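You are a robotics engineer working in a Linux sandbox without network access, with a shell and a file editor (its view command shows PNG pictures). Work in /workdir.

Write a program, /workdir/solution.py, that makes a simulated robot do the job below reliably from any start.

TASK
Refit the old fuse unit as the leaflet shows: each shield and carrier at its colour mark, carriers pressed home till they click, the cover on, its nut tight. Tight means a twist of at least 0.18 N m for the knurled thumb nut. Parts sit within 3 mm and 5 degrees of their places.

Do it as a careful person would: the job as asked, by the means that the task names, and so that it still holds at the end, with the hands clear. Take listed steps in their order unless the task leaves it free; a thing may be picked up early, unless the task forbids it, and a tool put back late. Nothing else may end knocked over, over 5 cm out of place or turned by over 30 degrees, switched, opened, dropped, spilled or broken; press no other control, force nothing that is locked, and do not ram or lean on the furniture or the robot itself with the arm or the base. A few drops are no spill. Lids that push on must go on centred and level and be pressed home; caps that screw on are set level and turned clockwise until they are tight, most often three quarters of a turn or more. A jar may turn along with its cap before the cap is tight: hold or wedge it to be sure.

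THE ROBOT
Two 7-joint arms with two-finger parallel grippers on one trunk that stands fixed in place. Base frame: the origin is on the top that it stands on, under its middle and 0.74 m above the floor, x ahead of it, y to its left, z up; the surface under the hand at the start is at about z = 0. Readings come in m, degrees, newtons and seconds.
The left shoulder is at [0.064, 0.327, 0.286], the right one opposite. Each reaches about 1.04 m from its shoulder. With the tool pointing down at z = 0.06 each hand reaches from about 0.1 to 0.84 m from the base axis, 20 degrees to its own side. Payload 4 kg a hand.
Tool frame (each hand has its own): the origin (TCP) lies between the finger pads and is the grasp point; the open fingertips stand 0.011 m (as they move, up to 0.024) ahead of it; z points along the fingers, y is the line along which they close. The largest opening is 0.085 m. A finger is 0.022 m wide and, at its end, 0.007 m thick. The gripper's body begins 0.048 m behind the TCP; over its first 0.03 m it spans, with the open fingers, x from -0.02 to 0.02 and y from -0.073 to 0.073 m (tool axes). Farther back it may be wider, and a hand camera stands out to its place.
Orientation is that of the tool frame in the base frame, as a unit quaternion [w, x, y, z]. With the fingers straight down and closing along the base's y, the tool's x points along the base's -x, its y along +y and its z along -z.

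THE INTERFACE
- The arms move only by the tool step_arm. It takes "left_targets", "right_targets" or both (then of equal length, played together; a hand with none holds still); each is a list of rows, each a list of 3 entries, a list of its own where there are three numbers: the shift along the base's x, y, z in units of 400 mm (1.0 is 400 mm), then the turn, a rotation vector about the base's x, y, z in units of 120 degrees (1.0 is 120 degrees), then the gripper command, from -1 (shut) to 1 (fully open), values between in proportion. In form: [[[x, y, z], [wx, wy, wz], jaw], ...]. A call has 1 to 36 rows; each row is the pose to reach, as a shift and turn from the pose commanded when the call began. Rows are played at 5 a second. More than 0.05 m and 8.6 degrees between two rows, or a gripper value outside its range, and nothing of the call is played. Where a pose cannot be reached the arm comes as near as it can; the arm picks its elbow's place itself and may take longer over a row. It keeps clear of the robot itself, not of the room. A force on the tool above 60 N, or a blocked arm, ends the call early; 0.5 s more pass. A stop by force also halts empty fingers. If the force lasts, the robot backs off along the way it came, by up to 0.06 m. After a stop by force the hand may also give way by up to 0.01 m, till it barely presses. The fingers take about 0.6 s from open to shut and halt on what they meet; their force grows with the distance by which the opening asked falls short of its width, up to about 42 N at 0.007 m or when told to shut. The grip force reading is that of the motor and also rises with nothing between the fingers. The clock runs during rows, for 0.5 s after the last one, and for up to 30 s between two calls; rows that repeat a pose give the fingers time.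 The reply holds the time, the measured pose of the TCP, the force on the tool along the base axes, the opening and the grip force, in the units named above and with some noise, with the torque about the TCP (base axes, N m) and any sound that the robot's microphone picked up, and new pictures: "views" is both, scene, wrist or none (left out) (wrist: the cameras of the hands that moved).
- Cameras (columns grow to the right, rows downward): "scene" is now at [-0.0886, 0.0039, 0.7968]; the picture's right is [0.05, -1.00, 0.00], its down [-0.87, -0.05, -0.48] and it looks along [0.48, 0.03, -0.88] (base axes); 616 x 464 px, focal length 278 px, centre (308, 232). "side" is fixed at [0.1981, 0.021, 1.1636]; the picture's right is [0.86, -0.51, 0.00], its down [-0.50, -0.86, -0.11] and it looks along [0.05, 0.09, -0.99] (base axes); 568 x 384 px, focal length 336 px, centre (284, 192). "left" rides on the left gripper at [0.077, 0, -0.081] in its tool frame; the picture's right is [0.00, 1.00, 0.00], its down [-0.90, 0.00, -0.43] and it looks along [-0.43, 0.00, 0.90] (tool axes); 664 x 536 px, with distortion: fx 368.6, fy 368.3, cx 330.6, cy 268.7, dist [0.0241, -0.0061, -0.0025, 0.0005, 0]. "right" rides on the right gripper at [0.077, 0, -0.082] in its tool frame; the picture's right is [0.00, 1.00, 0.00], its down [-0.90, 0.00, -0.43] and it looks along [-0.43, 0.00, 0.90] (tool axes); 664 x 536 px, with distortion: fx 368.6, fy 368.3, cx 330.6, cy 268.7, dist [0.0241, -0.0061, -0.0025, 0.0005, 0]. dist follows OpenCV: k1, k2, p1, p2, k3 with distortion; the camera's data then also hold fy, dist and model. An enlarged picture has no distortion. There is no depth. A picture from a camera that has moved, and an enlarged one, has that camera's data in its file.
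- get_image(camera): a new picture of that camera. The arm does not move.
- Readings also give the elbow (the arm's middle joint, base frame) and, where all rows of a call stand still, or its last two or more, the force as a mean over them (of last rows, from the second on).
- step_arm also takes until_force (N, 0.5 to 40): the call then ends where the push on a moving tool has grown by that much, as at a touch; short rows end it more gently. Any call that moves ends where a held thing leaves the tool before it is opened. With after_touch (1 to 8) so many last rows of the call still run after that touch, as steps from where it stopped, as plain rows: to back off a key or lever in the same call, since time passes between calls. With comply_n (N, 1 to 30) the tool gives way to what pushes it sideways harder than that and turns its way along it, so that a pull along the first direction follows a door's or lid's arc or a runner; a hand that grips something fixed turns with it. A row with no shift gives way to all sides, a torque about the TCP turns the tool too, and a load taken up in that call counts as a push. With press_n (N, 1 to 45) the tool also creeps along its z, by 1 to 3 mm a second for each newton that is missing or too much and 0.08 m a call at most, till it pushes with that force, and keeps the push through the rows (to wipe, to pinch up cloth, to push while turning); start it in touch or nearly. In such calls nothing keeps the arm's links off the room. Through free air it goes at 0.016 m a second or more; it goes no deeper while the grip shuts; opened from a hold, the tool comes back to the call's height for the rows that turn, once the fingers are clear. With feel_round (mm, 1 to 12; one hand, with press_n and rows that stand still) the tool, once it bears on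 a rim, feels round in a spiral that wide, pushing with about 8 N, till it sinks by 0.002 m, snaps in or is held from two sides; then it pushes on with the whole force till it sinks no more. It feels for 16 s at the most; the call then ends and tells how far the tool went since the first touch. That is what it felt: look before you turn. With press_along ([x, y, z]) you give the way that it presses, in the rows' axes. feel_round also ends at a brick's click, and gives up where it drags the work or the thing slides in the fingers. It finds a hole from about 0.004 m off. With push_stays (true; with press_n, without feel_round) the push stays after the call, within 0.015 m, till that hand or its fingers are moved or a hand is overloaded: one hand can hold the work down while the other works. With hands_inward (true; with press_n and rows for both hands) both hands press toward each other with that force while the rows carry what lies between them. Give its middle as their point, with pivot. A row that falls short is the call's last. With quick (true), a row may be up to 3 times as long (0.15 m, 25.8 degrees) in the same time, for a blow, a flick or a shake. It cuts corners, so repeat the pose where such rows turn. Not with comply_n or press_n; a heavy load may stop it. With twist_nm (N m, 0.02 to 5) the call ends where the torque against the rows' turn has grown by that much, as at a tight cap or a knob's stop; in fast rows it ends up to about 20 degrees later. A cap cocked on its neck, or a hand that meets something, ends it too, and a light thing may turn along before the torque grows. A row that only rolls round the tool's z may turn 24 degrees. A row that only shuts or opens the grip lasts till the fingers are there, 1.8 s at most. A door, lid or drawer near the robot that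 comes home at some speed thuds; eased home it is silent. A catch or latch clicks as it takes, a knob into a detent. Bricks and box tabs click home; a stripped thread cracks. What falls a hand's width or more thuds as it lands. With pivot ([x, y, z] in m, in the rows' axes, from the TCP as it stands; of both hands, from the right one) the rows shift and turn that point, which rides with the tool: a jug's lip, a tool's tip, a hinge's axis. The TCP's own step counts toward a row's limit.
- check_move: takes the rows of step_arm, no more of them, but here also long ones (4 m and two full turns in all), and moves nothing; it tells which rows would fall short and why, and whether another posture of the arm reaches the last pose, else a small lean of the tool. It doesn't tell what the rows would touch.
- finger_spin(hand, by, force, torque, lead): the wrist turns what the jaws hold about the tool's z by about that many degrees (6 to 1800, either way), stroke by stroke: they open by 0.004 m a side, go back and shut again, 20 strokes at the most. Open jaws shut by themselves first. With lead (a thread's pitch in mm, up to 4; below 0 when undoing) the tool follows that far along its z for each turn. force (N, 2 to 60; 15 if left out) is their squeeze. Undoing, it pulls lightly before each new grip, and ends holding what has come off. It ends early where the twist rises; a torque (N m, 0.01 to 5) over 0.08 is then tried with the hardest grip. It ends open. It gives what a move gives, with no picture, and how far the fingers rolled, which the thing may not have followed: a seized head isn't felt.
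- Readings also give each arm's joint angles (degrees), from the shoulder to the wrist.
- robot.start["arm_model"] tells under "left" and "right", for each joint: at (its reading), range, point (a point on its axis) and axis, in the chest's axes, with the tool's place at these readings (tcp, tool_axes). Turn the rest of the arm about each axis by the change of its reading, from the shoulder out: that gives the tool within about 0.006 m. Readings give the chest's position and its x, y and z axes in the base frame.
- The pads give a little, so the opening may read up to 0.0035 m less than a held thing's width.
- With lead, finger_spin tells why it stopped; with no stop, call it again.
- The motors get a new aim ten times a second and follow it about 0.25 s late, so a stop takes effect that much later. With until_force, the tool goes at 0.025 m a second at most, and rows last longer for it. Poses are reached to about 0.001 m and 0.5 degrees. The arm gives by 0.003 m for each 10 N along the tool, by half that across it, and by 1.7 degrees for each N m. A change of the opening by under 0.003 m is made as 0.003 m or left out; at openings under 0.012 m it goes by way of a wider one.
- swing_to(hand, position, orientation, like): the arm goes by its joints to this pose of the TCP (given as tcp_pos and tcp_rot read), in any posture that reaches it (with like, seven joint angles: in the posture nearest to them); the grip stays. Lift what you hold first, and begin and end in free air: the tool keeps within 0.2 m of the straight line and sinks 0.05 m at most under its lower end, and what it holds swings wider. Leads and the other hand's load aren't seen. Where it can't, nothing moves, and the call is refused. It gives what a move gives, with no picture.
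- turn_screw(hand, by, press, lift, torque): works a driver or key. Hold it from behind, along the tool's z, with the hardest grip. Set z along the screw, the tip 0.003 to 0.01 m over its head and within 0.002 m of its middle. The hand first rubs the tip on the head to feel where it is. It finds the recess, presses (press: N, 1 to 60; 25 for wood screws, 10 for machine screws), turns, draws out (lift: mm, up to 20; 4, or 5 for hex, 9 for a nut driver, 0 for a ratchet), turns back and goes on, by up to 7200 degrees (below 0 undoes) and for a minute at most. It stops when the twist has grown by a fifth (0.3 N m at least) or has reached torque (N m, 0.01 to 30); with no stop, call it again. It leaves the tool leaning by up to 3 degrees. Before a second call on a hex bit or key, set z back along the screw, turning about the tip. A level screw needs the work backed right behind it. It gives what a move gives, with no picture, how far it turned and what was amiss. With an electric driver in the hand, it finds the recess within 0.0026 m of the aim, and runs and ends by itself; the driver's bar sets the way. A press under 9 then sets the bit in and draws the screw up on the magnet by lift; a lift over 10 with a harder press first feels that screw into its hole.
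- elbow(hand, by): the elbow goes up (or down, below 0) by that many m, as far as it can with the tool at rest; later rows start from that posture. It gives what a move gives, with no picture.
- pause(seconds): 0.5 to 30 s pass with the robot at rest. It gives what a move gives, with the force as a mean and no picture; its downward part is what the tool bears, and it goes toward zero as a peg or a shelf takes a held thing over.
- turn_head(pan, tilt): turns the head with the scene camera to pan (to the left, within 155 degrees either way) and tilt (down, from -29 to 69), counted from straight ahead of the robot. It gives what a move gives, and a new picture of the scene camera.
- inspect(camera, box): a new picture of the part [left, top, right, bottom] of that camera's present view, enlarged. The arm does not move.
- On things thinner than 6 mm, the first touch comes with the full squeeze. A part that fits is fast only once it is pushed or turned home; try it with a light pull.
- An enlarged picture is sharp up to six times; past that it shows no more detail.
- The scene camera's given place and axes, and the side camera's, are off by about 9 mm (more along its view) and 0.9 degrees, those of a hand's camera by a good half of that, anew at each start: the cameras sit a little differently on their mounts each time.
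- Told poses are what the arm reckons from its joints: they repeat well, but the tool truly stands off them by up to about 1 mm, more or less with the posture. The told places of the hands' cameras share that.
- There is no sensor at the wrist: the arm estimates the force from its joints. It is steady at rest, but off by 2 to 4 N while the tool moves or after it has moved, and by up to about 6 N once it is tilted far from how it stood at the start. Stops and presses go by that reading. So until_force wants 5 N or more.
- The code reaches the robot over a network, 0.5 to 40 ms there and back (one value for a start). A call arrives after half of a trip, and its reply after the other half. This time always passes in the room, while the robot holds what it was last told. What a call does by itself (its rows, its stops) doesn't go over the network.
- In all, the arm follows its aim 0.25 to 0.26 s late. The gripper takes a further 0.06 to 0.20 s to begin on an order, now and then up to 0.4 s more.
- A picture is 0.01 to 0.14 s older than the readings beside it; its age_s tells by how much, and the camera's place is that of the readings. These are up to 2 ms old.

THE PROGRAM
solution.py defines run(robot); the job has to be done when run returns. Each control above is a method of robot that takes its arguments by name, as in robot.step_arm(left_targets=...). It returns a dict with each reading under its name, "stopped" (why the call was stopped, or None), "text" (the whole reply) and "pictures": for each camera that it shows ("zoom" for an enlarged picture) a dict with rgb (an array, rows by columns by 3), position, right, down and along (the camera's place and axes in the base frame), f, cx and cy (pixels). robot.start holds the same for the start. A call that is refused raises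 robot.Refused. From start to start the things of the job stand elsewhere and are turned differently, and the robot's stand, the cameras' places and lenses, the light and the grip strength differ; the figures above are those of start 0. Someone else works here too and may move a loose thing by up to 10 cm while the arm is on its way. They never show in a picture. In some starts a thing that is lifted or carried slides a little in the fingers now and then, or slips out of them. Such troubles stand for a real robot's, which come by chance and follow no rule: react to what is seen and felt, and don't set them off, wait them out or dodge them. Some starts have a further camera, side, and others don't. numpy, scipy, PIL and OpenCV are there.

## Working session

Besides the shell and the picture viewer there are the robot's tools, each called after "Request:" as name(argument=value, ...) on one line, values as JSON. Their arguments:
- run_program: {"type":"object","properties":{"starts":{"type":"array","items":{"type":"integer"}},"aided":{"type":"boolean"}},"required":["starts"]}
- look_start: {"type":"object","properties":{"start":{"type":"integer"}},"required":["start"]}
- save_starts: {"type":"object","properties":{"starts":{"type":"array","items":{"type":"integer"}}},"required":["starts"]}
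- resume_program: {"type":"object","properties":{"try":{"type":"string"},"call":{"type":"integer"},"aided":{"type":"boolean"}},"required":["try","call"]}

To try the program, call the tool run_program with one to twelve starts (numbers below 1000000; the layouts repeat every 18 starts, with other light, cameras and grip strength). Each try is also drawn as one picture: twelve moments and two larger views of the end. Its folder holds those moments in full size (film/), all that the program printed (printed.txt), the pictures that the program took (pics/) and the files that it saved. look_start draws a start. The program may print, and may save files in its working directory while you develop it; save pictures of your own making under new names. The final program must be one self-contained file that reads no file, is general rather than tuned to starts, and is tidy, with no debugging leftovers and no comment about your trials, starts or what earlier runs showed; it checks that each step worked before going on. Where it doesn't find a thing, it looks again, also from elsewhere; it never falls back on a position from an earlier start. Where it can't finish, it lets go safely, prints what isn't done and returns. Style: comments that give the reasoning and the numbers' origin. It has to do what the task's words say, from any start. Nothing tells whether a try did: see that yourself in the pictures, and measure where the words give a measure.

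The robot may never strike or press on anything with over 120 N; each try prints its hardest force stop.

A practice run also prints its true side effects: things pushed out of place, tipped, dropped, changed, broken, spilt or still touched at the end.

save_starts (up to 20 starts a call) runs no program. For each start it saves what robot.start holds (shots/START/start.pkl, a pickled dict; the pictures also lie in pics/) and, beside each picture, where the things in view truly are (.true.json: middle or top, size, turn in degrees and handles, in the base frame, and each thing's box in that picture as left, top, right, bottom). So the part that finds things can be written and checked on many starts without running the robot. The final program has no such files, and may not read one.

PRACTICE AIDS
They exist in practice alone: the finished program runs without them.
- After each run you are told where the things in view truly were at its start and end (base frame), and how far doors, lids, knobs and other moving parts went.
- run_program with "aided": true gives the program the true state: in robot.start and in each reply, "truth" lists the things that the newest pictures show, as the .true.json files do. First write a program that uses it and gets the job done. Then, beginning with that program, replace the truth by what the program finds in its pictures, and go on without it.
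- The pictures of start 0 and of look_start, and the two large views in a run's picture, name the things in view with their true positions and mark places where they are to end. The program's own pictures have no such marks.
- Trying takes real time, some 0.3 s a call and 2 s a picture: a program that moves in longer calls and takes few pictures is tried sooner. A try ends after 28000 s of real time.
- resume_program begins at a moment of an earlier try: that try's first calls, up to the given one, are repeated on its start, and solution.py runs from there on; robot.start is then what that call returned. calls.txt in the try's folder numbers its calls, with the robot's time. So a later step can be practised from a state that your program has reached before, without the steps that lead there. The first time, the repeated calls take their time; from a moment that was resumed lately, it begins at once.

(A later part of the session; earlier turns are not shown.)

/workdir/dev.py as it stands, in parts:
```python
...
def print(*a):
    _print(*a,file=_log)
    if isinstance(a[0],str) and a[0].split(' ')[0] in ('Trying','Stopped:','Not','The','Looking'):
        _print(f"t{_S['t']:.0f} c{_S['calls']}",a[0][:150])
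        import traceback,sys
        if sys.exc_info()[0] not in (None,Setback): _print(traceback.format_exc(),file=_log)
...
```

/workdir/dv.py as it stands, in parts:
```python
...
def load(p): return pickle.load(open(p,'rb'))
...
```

View /workdir/v/a.png

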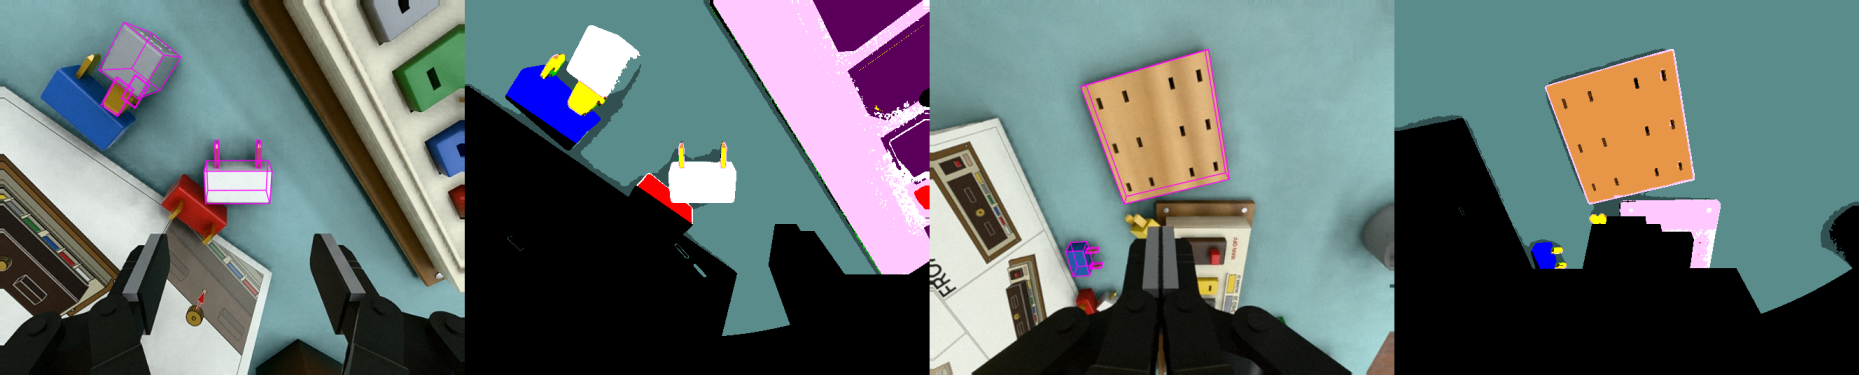

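```bash
cd /workdir && head -5 runs/032_start57/calls.txt | cut -c1-200; grep -l "left the fingers" runs/0{16,20,21,27,28,29,32}_start*/printed.txt | wc -l; ls -d runs/0{16,20,21,27,28,29,32}_start* | wc -l; grep -h "left the fingers" runs/0{16,20,21,27,28,29,32}_start*/printed.txt | sed 's/.*the \(.*\) left the.*/\1/' | awk '{print $NF}' | sort | uniq -c; for r in runs/0{20,21,27,28}_start*; do grep -B3 -A4 "left the fingers" $r/log.txt | grep -E "stopped|peek|study|left the f" | cut -c1-150 | sed "s/^/${r:5}: /"; done | head -70
```

```text
1 8.4 s swing_to
2 12.6 s swing_to
3 16.9 s swing_to
4 17.9 s turn_head
5 17.9 s get_image
23
66
     24 carrier
      4 cover
      3 nut
     12 shield
020_start10:    stopped: (right hand): the held thing left the tool swing_to c 198
020_start10:    SWING FAILED right [59. 49. -2. 70.  2. 61. 28.] [ 49.  20.   0. 117.   0.  43.  41.] [356. 187. 106.] [296. -59. 143.] [106. 115. 122. 128. 133. 1
020_start10: Trying again: the red shield left the fingers
020_start10: peek [335.8  39.6   0. ]
020_start10: [s53 c200 t357] study 0.3s .coF(496,203,21|0.18) rd.shF(350,130,6|1.00)
020_start9: [s84 c357 t597] study 0.5s .hoF(327,-89,10|0.22) gn.caF(180,-220,31|0.75) .nuF(273,-235,10|1.00)
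020_start9:    stopped: in row 5 (left hand): the held thing left the tool step_arm c 364
020_start9: Trying again: the green carrier left the fingers
020_start9: peek [ 179.5 -219.9    0. ]
020_start9: [s85 c366 t610] study 0.7s .hoF(328,-89,10|0.44) gn.caF(179,-219,31|0.84) gy.caS(108,-118,11|0.52) .nuF(274,-235,10|1.00)
021_start15:    stopped: (left hand): the held thing left the tool swing_to c 217
021_start15:    SWING FAILED left [ 62.  29.  -4. 115. -18.  50. 141.] [ 37.  29.   0. 115. -21.  50. 141.] [120.   2. 109.] [266.  62. 110.] [109. 109. 109. 110. 
021_start15: Trying again: the blue shield left the fingers
021_start15: peek [182.7  19.7   0. ]
021_start15: [s58 c219 t378] study 0.3s .coF(497,87,20|0.64) be.shF(155,21,6|0.98)
021_start15: [s60 c223 t387] study 0.1s .coF(497,87,19|0.81)
021_start15: [s74 c264 t449] study 1.6s .hoF(305,-557,10|0.52) rd.caF(233,-500,31|0.80) gn.caS(131,-564,11|0.86) we.caF(346,-557,34|0.87) yw.caF(346,-504,34|0.85)
021_start15:    stopped: in row 5 (right hand): the held thing left the tool step_arm c 271
021_start15: Trying again: the red carrier left the fingers
021_start15: peek [ 232.3 -499.4    0. ]
021_start15: [s75 c273 t464] study 2.3s .hoF(304,-558,10|0.81) rd.caF(230,-502,31|0.81) gn.caS(130,-564,11|0.90) we.caF(346,-558,34|1.00) yw.caF(346,-504,34|0.99)
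021_start15: [s116 c467 t765] study 0.9s .hoF(305,-558,10|0.77) rd.caF(229,-505,31|0.71) gy.caF(233,-418,63|0.35)
021_start15:    stopped: in row 4 (right hand): the held thing left the tool step_arm c 474
021_start15: Trying again: the red carrier left the fingers
021_start15: peek [ 228.5 -504.2    0. ]
021_start15: [s117 c476 t779] study 1.2s .hoF(302,-557,10|0.84) rd.caF(228,-504,31|0.87)
021_start17:    stopped: (right hand): the held thing left the tool swing_to c 137
021_start17:    SWING FAILED right [  75.   39.    2.   91.  -11.   42. -134.] [  76.   31.   -0.  107.  -10.   34. -136.] [180. 206. 107.] [141. 137. 106.] [107. 
021_start17: Trying again: the blue shield left the fingers
021_start17: peek [142.7 146.1   0. ]
021_start17: [s38 c139 t242] study 0.5s be.shF(173,103,6|0.99)
021_start17:    stopped: in row 6 (right hand): it sank and bears again, or is held from two sides step_arm c 568
021_start17:    stopped: in row 3 (right hand): the held thing left the tool step_arm c 569
021_start17: Trying again: the nut left the fingers
021_start17: peek [294.4  73.2   0. ]
021_start17: [s124 c571 t942] study 0.1s .hoF(233,-250,9|0.30)
027_start22:    stopped: in row 3 (left hand): the held thing left the tool step_arm c 217
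027_start22: Trying again: the blue shield left the fingers
027_start22: peek [219.2 579.3   0. ]
027_start22: [s61 c220 t374] study 0.2s be.shF(246,624,6|1.00)
027_start22:    stopped: (right hand): the held thing left the tool swing_to c 326
027_start22:    SWING FAILED right [ 38.  29.  -1. 104.   1.  46.  27.] [59. 29.  0. 97.  0. 54. 30.] [400. -61. 126.] [294.  67. 159.] [126. 130. 134. 138. 142. 1
027_start22: Trying again: the yellow carrier left the fingers
027_start22: peek [367.6  -8.3   0. ]
027_start22: [s88 c328 t542] study 1.8s .hoF(334,-199,9|0.19) rd.caS(147,-36,11|0.94) gn.caS(135,-132,11|0.97) yw.shF(295,67,44|0.83) yw.caF(377,-33,31|0.95) .nuF(
027_start23:    stopped: in row 4 (right hand): the held thing left the tool step_arm c 520
027_start23: Trying again: the cover left the fingers
027_start23: peek [440.9  65.2   0. ]
027_start23: [s129 c522 t800] study 0.1s .coF(444,63,21|0.82)
027_start24:    stopped: in row 5 (right hand): the held thing left the tool step_arm c 204
027_start24: Trying again: the red shield left the fingers
027_start24: peek [234.  380.3   0. ]
027_start24: [s60 c206 t353] study 0.2s rd.shF(249,365,6|0.95)
027_start28:    stopped: in row 5 (left hand): the held thing left the tool step_arm c 327
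027_start28: Trying again: the yellow carrier left the fingers
027_start28: peek [ 430.  -393.8    0. ]
027_start28: [s85 c329 t557] study 1.2s .hoF(304,-461,9|0.80) gn.caF(156,-411,31|0.87) be.caS(454,-535,11|0.87) gy.caF(263,-513,34|0.65) we.caF(346,-460,34|0.94) y
027_start29:    stopped: (right hand): the held thing left the tool swing_to c 303
027_start29:    SWING FAILED right [-33.  28.  18.  78. -41.  62. -56.] [-51.  53.   0.  83. -48.  75. -43.] [ 582. -647.  316.] [ 532. -554.  118.] [316. 282. 250
027_start29: Trying again: the white carrier left the fingers
027_start29: peek [ 560.7 -581.3    0. ]
027_start29: [s86 c305 t502] study 1.2s .hoF(284,-584,10|0.52) we.caS(732,-613,11|0.74) yw.caS(406,-553,11|0.95)
027_start29:    stopped: (right hand): the held thing left the tool swing_to c 375
027_start29:    SWING FAILED right [-40.  38.  -1.  86.   1.  55. 129.] [ -1.   4.   0. 135.  -0.  41.  91.] [ 461. -662.  125.] [ 295. -333.  159.] [125. 136. 145
027_start29: Trying again: the yellow carrier left the fingers
027_start29: peek [ 465.1 -635.1    0. ]
027_start29: [s105 c377 t626] study 1.1s .hoF(285,-584,10|0.88) gn.caF(244,-579,34|0.56) be.caF(318,-642,34|0.76) gy.caF(237,-631,34|0.52) we.caS(731,-612,11|0.58)
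028_start35:    stopped: in row 5 (left hand): the held thing left the tool step_arm c 253
028_start35: Trying again: the yellow carrier left the fingers
028_start35: peek [ 363.4 -157.4    0. ]
```

```bash
cd /workdir && export OMP_NUM_THREADS=1 OPENBLAS_NUM_THREADS=1 && cat snap.py dev.py | cut -c1-230; cat > t41.py <<'E'
# tilted things in the truth of aided runs
from sv import *
import collections
for run in sorted(g for a in sys.argv[1:] for g in glob.glob(f'/workdir/runs/{int(a):03d}_start*')):
    C=collections.OrderedDict()
    for f in sorted(glob.glob(run+'/s*_study.pkl')):
        for t in load(f)['truth'] or []:
            if min(abs(t['tilt']-k) for k in (0,90,180))>4:
                C.setdefault((t['name'],tuple(np.round(t['centre'],2).tolist()),round(t['tilt']/5)*5),[]).append(int(os.path.basename(f)[1:4]))
    for k,v in C.items(): print(run[-11:],k,len(v),v[:8])
E
python3 t41.py 20 21 33 34 35 36 37 38 39
```

```text
# ---- dev only: snapshots of the program's state
import pickle as _pk, time as _tm
_KINDS={k.name:k for k in (SHIELD,CARRIER,COVER,NUT,HOLDER)}
def _thing_d(t): return (t.kind.name,t.colour,t.pose.copy(),t.match,t.grain,t.seated,t.shades)
def _thing_o(d): return Thing(_KINDS[d[0]],*d[1:])
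def bench_d(b):
    return dict(unit=b.unit,leaflet=b.leaflet,things=[_thing_d(t) for t in b.things],table=np.packbits(b.table),bare=np.packbits(b.bare),
      arms=[dict(pose=a.pose,posture=a.posture,opening=a.opening,asked_opening=a.asked_opening,correction=a.correction,mount=a.mount,
                 load=a.load and _thing_d(a.load),grip=a.grip and dict(a.grip.__dict__),extra={k:getattr(a,k) for k in ('unit',) if hasattr(a,k)}) for a in b.arms])
def bench_o(b,d):
    b.unit,b.leaflet,b.things=d['unit'],d['leaflet'],[_thing_o(t) for t in d['things']]
    for k in ('table','bare'): setattr(b,k,np.unpackbits(d[k])[:b.bare.size].reshape(b.bare.shape)>0)
    for a,x in zip(b.arms,d['arms']):
        a.__dict__.update({k:v for k,v in x.items() if k not in('load','grip','extra')}); a.__dict__.update(x['extra'])
        a.load=x['load'] and _thing_o(x['load']); a.grip=x['grip'] and Grip(**{'flaw':0,**x['grip']})
def view_d(v): return dict(png=cv2.imencode('.png',np.clip(np.rint(v.image),0,255).astype(np.uint8),[cv2.IMWRITE_PNG_COMPRESSION,1])[1],told=v.told,pose=v.pose,lens=v.lens)
def view_o(d):
    v=View.__new__(View); v.image=cv2.imdecode(d['png'],1).astype(np.float32); v.told,v.pose,v.lens=d['told'],d['pose'],d['lens']; v.size=v.image.shape[1::-1]; return v
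# ---- dev only: logging
np.set_printoptions(precision=1,suppress=True,linewidth=220)
_S=dict(n=0,calls=0,t=0,truth=None,rep=None)
def _save(tag,bench,view=None,**kw):
    _S['n']+=1
    _pk.dump(dict(tag=tag,bench=bench_d(bench),view=view and view_d(view),calls=_S['calls'],t=_S['t'],truth=_S['truth'],**kw),open(f"s{_S['n']:03d}_{tag}.pkl",'wb'))
    return f"[s{_S['n']} c{_S['calls']} t{_S['t']:.0f}]"
def _wrap(cls,name):
    def deco(f):
        old=getattr(cls,name); setattr(cls,name,lambda *a,**k: f(old,*a,**k))
    return deco
class _Robot:
    def __init__(s,r): s.r=r; s.start=r.start; s.Refused=r.Refused
    def __getattr__(s,n):
        def f(**k):
            rep=getattr(s.r,n)(**k); _S['calls']+=1; _S['t']=rep.get('time_s',_S['t'])
            if rep.get('truth'): _S['truth']=rep['truth']
            if rep.get('heard'): print('   heard',rep['heard'],n,'c',_S['calls'])
            if rep.get('stopped'): print('   stopped:',rep['stopped'].split(';')[0][8:150],n,'c',_S['calls'])
            return rep
        return f
def _lie(t):
    z=t.pose[2,:3]; i=np.argmax(np.abs(z)); return 'SEF'[i] if i<2 or z[2]>0 else 'O'
def _short(t): return f"{t.colour[:1]+t.colour[-1:]}.{t.kind.name[:2]}{_lie(t)}({t.place[0]*1e3:.0f},{t.place[1]*1e3:.0f},{t.place[2]*1e3:.0f}|{t.match:.2f})"
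@_wrap(Bench,'study')
def _(old,b,view,*a,**k):
    tag=_save('study' if not k else 'glance',b,view,k=k); t0=_tm.process_time(); f=old(b,view,*a,**k)
    print(tag,'study' if not k else f'glance lf{b.leaflet[:2,3]*1e3}',f'{_tm.process_time()-t0:.1f}s',' '.join(map(_short,f))); return f
_locate=locate_unit
def locate_unit(view,near):
    _save('locate',_S['bench'],view); return _locate(view,near)
@_wrap(Scout,'calibrate_hand')
def _(old,s,arm):
    v=old(s,arm); print('calib',arm.side,len(v),arm.correction[:3,3]*1e3,rotation_vector(arm.correction)/DEG*10,'unit',s.bench.unit[:3,3]*1e3,round(rotation_vector(s.bench.unit)[2]/DEG,2),'t',_S['t']); return v
@_wrap(Scout,'__init__')
def _(old,s,robot):
    old(s,robot); _S['bench']=s.bench; _S['scout']=s
    _pk.dump({k:(v if k!='pictures' else {c:{**p,'rgb':p['rgb'][:4,:4]} for c,p in v.items()}) for k,v in robot.start.items()},open('start.pkl','wb'))
@_wrap(Scout,'peek')
def _(old,s,target):
    print('peek',target*1e3); return old(s,target)
_log=open('log.txt','w',buffering=1); _print=print
def print(*a):
    _print(*a,file=_log)
    if isinstance(a[0],str) and a[0].split(' ')[0] in ('Trying','Stopped:','Not','The','Looking'):
        _print(f"t{_S['t']:.0f} c{_S['calls']}",a[0][:150])
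        import traceback,sys
        if sys.exc_info()[0] not in (None,Setback): _print(traceback.format_exc(),file=_log)
def _d6(P): return f"{P[:3,3]*1e3} {rotation_vector(P)/DEG}"
def _F(arm): return np.array(arm.reply[arm.side+'_ft_force'])
@_wrap(Job,'advance')
def _(old,j,kind,colour):
    print(_save('advance',j.bench,colours=j.colours,head=j.head_correction),'=== advance',colour,kind.name); return old(j,kind,colour)
@_wrap(Planner,'next_move')
def _(old,p,thing,seat,*a,**k):
    t0=_tm.process_time()
    try: m=old(p,thing,seat,*a,**k)
    except Setback: print(_save('noplan',p.bench,thing=_thing_d(thing),seat=seat),'NO PLAN',_short(thing),f'{_tm.process_time()-t0:.0f}s'); raise
    k=m.pick; print('   plan',_short(thing),k.arm.side,'FINAL' if m.final else f'stage {m.goal[:3,3]*1e3}',f'lean {k.grip.lean/DEG:.0f} w{k.grip.width*1e3:.0f} o{k.opening*1e3:.0f} flaw{k.grip.flaw:.1f} {_tm.process_time()-t0:.1f}
_fit=fit_thing
def fit_thing(*a,**k):
    r=_fit(*a,**k); _S['fits']=_S.get('fits',[])[-150:]+[r]; return r
@_wrap(Job,'measure_load')
def _(old,j,arm,view,lifted=True):
    tag=_save('load',j.bench,view); g=arm.grip.pose.copy(); _S['fits']=[]; r=old(j,arm,view,lifted)
    print(tag,'  load' if lifted else '  taken',arm.load,'shift',(arm.grip.pose[:3,3]-g[:3,3])*1e3,rotation_vector(arm.grip.pose@inverse(g))/DEG,'share',round(max(f[1] for f in _S['fits']),2),len(_S['fits']),'w',arm.opening); retu
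@_wrap(Bench,'measure_unit')
def _(old,b,view):
    P=old(b,view); print('   unit',_d6(inverse(b.unit)@P)); return P
@_wrap(Job,'aim')
def _(old,j,arm,goal):
    P=old(j,arm,goal)
    if arm.load.kind is CARRIER: print('   aim',_d6(inverse(j.bench.unit)@P@inverse(goal)@j.bench.unit@frame((inverse(j.bench.unit)@goal)[:3,3]*[1,0,0])),'share',round(_S['fits'][-1][1],2))
    return P
@_wrap(Job,'lower')
def _(old,j,arm,goal,*a):
    old(j,arm,goal,*a); g=j.height_over(arm,goal); print('   lower gap',round(g*1e3,1),'off',_d6(inverse(goal)@arm.pose@arm.grip.pose),'F',_F(arm),'t',_S['t'])
@_wrap(Job,'let_go')
def _(old,j,arm):
    print('   let go',arm.side,(inverse(j.bench.unit)@arm.pose@arm.grip.pose)[:3,3]*1e3); return old(j,arm)
@_wrap(Job,'check')
def _(old,j,arm,thing,seat):
    look=arm.look
    def l(): v=look(); _S['tag']=_save('check',j.bench,v,thing=_thing_d(thing),seat=seat); return v
    arm.look=l
    try: old(j,arm,thing,seat)
    finally: del arm.look; P,s=_S['fits'][-1]; print(_S['tag'],'  check',_d6(inverse(seat)@P),round(s,2))
@_wrap(Job,'press')
def _(old,j,arm,kind,seat):
    h=old(j,arm,kind,seat); print('   PRESS',kind.name,round(h*1e3,1)); return h
@_wrap(Arm,'call')
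def _(old,arm,control,**k):
    z=arm.pose[2,3]
    old(arm,control,**k)
    if k.get('press_n',0)>14 or 'feel_round' in k or 'by' in k or _S.get('verbose'): print('   call',{a:b for a,b in k.items() if 'targets' not in a and a not in('press_along','hand')},f'z {z*1e3:.1f}->',arm.pose[:3,3]*1e3,_F(arm)
_run=run
def run(robot):
    import traceback
    t0=_tm.time()
    try: _run(_Robot(robot))
    except Exception: _print(traceback.format_exc()[-900:])
    _print('real',round(_tm.time()-t0),'cpu',round(_tm.process_time()),'sim',_S['t'])
@_wrap(Arm,'swing')
def _(old,arm,goal):
    q=arm.posture
    try: old(arm,goal)
    except Setback as e:
        P=arm.chain.forward(np.linspace(q,goal,9))[0][:,:3,3]*1e3
        print('   SWING FAILED',arm.side,np.degrees(q).round(),np.degrees(goal).round(),P[0].round(),P[-1].round(),P[:,2].round(),e); raise
021_start15 ('fuse carrier', (0.23, -0.5, 0.03), 5) 27 [75, 78, 84, 117, 120, 121, 123, 124]
021_start15 ('fuse carrier', (0.23, -0.5, 0.03), 10) 7 [90, 95, 101, 102, 105, 110, 116]
035_start31 ('fuse shield', (0.39, -0.03, 0.01), 150) 129 [61, 70, 76, 82, 83, 84, 85, 86]
036_start32 ('fuse carrier', (0.46, 0.22, 0.03), 130) 90 [31, 35, 36, 37, 38, 39, 40, 41]
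038_start31 ('fuse shield', (0.37, 0.06, 0.01), 150) 44 [6, 9, 12, 15, 22, 25, 28, 29]
038_start31 ('fuse shield', (0.38, -0.15, 0.01), 145) 4 [54, 57, 60, 63]
038_start31 ('fuse shield', (0.38, -0.15, 0.01), 150) 5 [66, 69, 75, 82, 83]
038_start31 ('fuse shield', (0.26, 0.18, 0.01), 145) 1 [89]
039_start32 ('fuse carrier', (0.47, 0.05, 0.01), 95) 32 [129, 132, 138, 144, 147, 149, 150, 151]
```

```bash
cd /workdir && export OMP_NUM_THREADS=1 OPENBLAS_NUM_THREADS=1 && cp -r src src_pre_tilt && sed -n 1,187p src/a_geometry.py | grep -E "^def |^class |    def |^import|^from|^[A-Z_]+ =" ; sed -n '/^def signed_distance/,/^def placed/p;/^def gaps/,/^$/p' src/a_geometry.py | head -110
```

```text
import itertools
import math
from dataclasses import dataclass, field, replace
from functools import cached_property, lru_cache
import cv2
import numpy as np
from scipy.optimize import least_squares, linear_sum_assignment
from scipy.sparse.csgraph import dijkstra
from scipy.spatial.transform import Rotation
MM = 0.001
DEG = math.pi / 180
UP = np.array([0.0, 0.0, 1.0])
class Setback(Exception):
class Refusal(Setback):
TROUBLES = (Setback, ValueError, cv2.error)
def frame(position=(0, 0, 0), turn=(0, 0, 0)):
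def frame_of(position, x_axis, z_axis):
def yawed(angle, position=(0, 0, 0)):
def raised(pose, height):
def inverse(pose):
def carried(pose, points):
def normed(vectors):
def rotation_vector(pose):
def apart(first, second):
def circle(sides):
SQUARE = np.array([[1.0, 1.0], [-1.0, 1.0], [-1.0, -1.0], [1.0, -1.0]])
def signed_distance(points, pose, half, cylinder):
class Solid:
    def at(self, pose):
    def grown(self, margin):
    def rim(self):
    def corners(self):
    def distance(self, point):
    def hides(self, eye, points):
    def balls(self):
def box(x, y, z, cylinder=False):
def post(radius, z):
def rod(start, end, radius):
def placed(solids, pose, margin=0.0):
def gaps(clusters, solids):
def signed_distance(points, pose, half, cylinder):
    """How far points lie from the surface of a box or a cylinder (or of several); below zero inside."""
    beyond = np.abs((points - pose[..., None, :3, 3]) @ pose[..., :3, :3])
    beyond[..., 0] = np.where(cylinder[..., None], np.hypot(beyond[..., 0], beyond[..., 1]), beyond[..., 0])
    beyond[..., 1] -= cylinder[..., None] * 10
    beyond -= half[..., None, :]
    return np.linalg.norm(np.maximum(beyond, 0), axis=-1) + np.minimum(beyond.max(-1), 0)


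@dataclass(eq=False)
class Solid:
    """A box, or a cylinder along its own z, by its middle and its half sizes."""
    pose: np.ndarray
    half: np.ndarray
    cylinder: bool = False

    def at(self, pose):
        return Solid(pose @ self.pose, self.half, self.cylinder)

    def grown(self, margin):
        return Solid(self.pose, self.half + margin, self.cylinder)

    @property
    def rim(self):
        return (circle(20) if self.cylinder else SQUARE) * self.half[:2]

    @property
    def corners(self):
        levels = [np.column_stack([self.rim, np.full(len(self.rim), z)])
                  for z in (-self.half[2], self.half[2])]
        return carried(self.pose, np.vstack(levels))

    def distance(self, point):
        return signed_distance(point, self.pose, self.half, np.asarray(self.cylinder))[0]

    def hides(self, eye, points):
        """Which points the solid hides from the eye."""
        start = (eye - self.pose[:3, 3]) @ self.pose[:3, :3]
        rays = (points - eye) @ self.pose[:3, :3] + 1e-12
        cuts = np.stack([(-self.half - start) / rays, (self.half - start) / rays])
        if self.cylinder:
            square = (rays[:, :2] ** 2).sum(1)
            nearest = -rays[:, :2] @ start[:2] / square
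            chord = np.sqrt(np.maximum(nearest ** 2 - (start[:2] @ start[:2] - self.half[0] ** 2) / square, 0))
            cuts[..., :2] = np.stack([nearest - chord, nearest + chord])[..., None]
        enter, leave = cuts.min(0).max(-1), cuts.max(0).min(-1)
        return (enter < leave) & (enter < 1) & (enter > 0)

    def balls(self):
        """Rows of x, y, z, radius that stand for the solid: balls inside it, and its corners."""
        radius = self.half.min()
        spans = [np.linspace(radius - half, half - radius, 1 + math.ceil((half / radius - 1) * 1.5))
                 for half in self.half]
        middles = carried(self.pose, list(itertools.product(*spans)))
        corners = self.corners[::2 if self.cylinder else 1]
        return np.vstack([np.column_stack([middles, np.full(len(middles), radius)]),
                          np.column_stack([corners, np.zeros(len(corners))])])


def box(x, y, z, cylinder=False):
    """A solid from its spans along x, y and z, in millimetres."""
    spans = np.array([x, y, z], float) * MM
    return Solid(frame(spans.mean(1)), np.abs(spans[:, 1] - spans[:, 0]) / 2, cylinder)


def post(radius, z):
    """An upright cylinder round the z axis, in millimetres."""
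    return box((-radius, radius), (-radius, radius), z, cylinder=True)


def rod(start, end, radius):
    """A cylinder between two points, in metres."""
    axis = np.subtract(end, start)
    pose = frame_of(np.add(start, end) / 2, np.eye(3)[np.argmin(np.abs(axis))], axis)
    return Solid(pose, np.array([radius, radius, np.linalg.norm(axis) / 2]), cylinder=True)


def placed(solids, pose, margin=0.0):
def gaps(clusters, solids):
    """For each solid and each cluster of balls, the least distance; over 30 mm, a lower bound."""
    shapes = [np.array([getattr(solid, name) for solid in solids]) for name in ("pose", "half", "cylinder")]
    middles = clusters[..., :3].mean(1)
    bounds = (np.linalg.norm(clusters[..., :3] - middles[:, None], axis=2) + clusters[..., 3]).max(1)
    least = signed_distance(middles, *shapes) - bounds
    solid, cluster = np.nonzero(least < 30 * MM)
    near = signed_distance(clusters[cluster, :, :3], *(shape[solid] for shape in shapes))
    least[solid, cluster] = (near - clusters[cluster, :, 3]).min(1)
    return least
```

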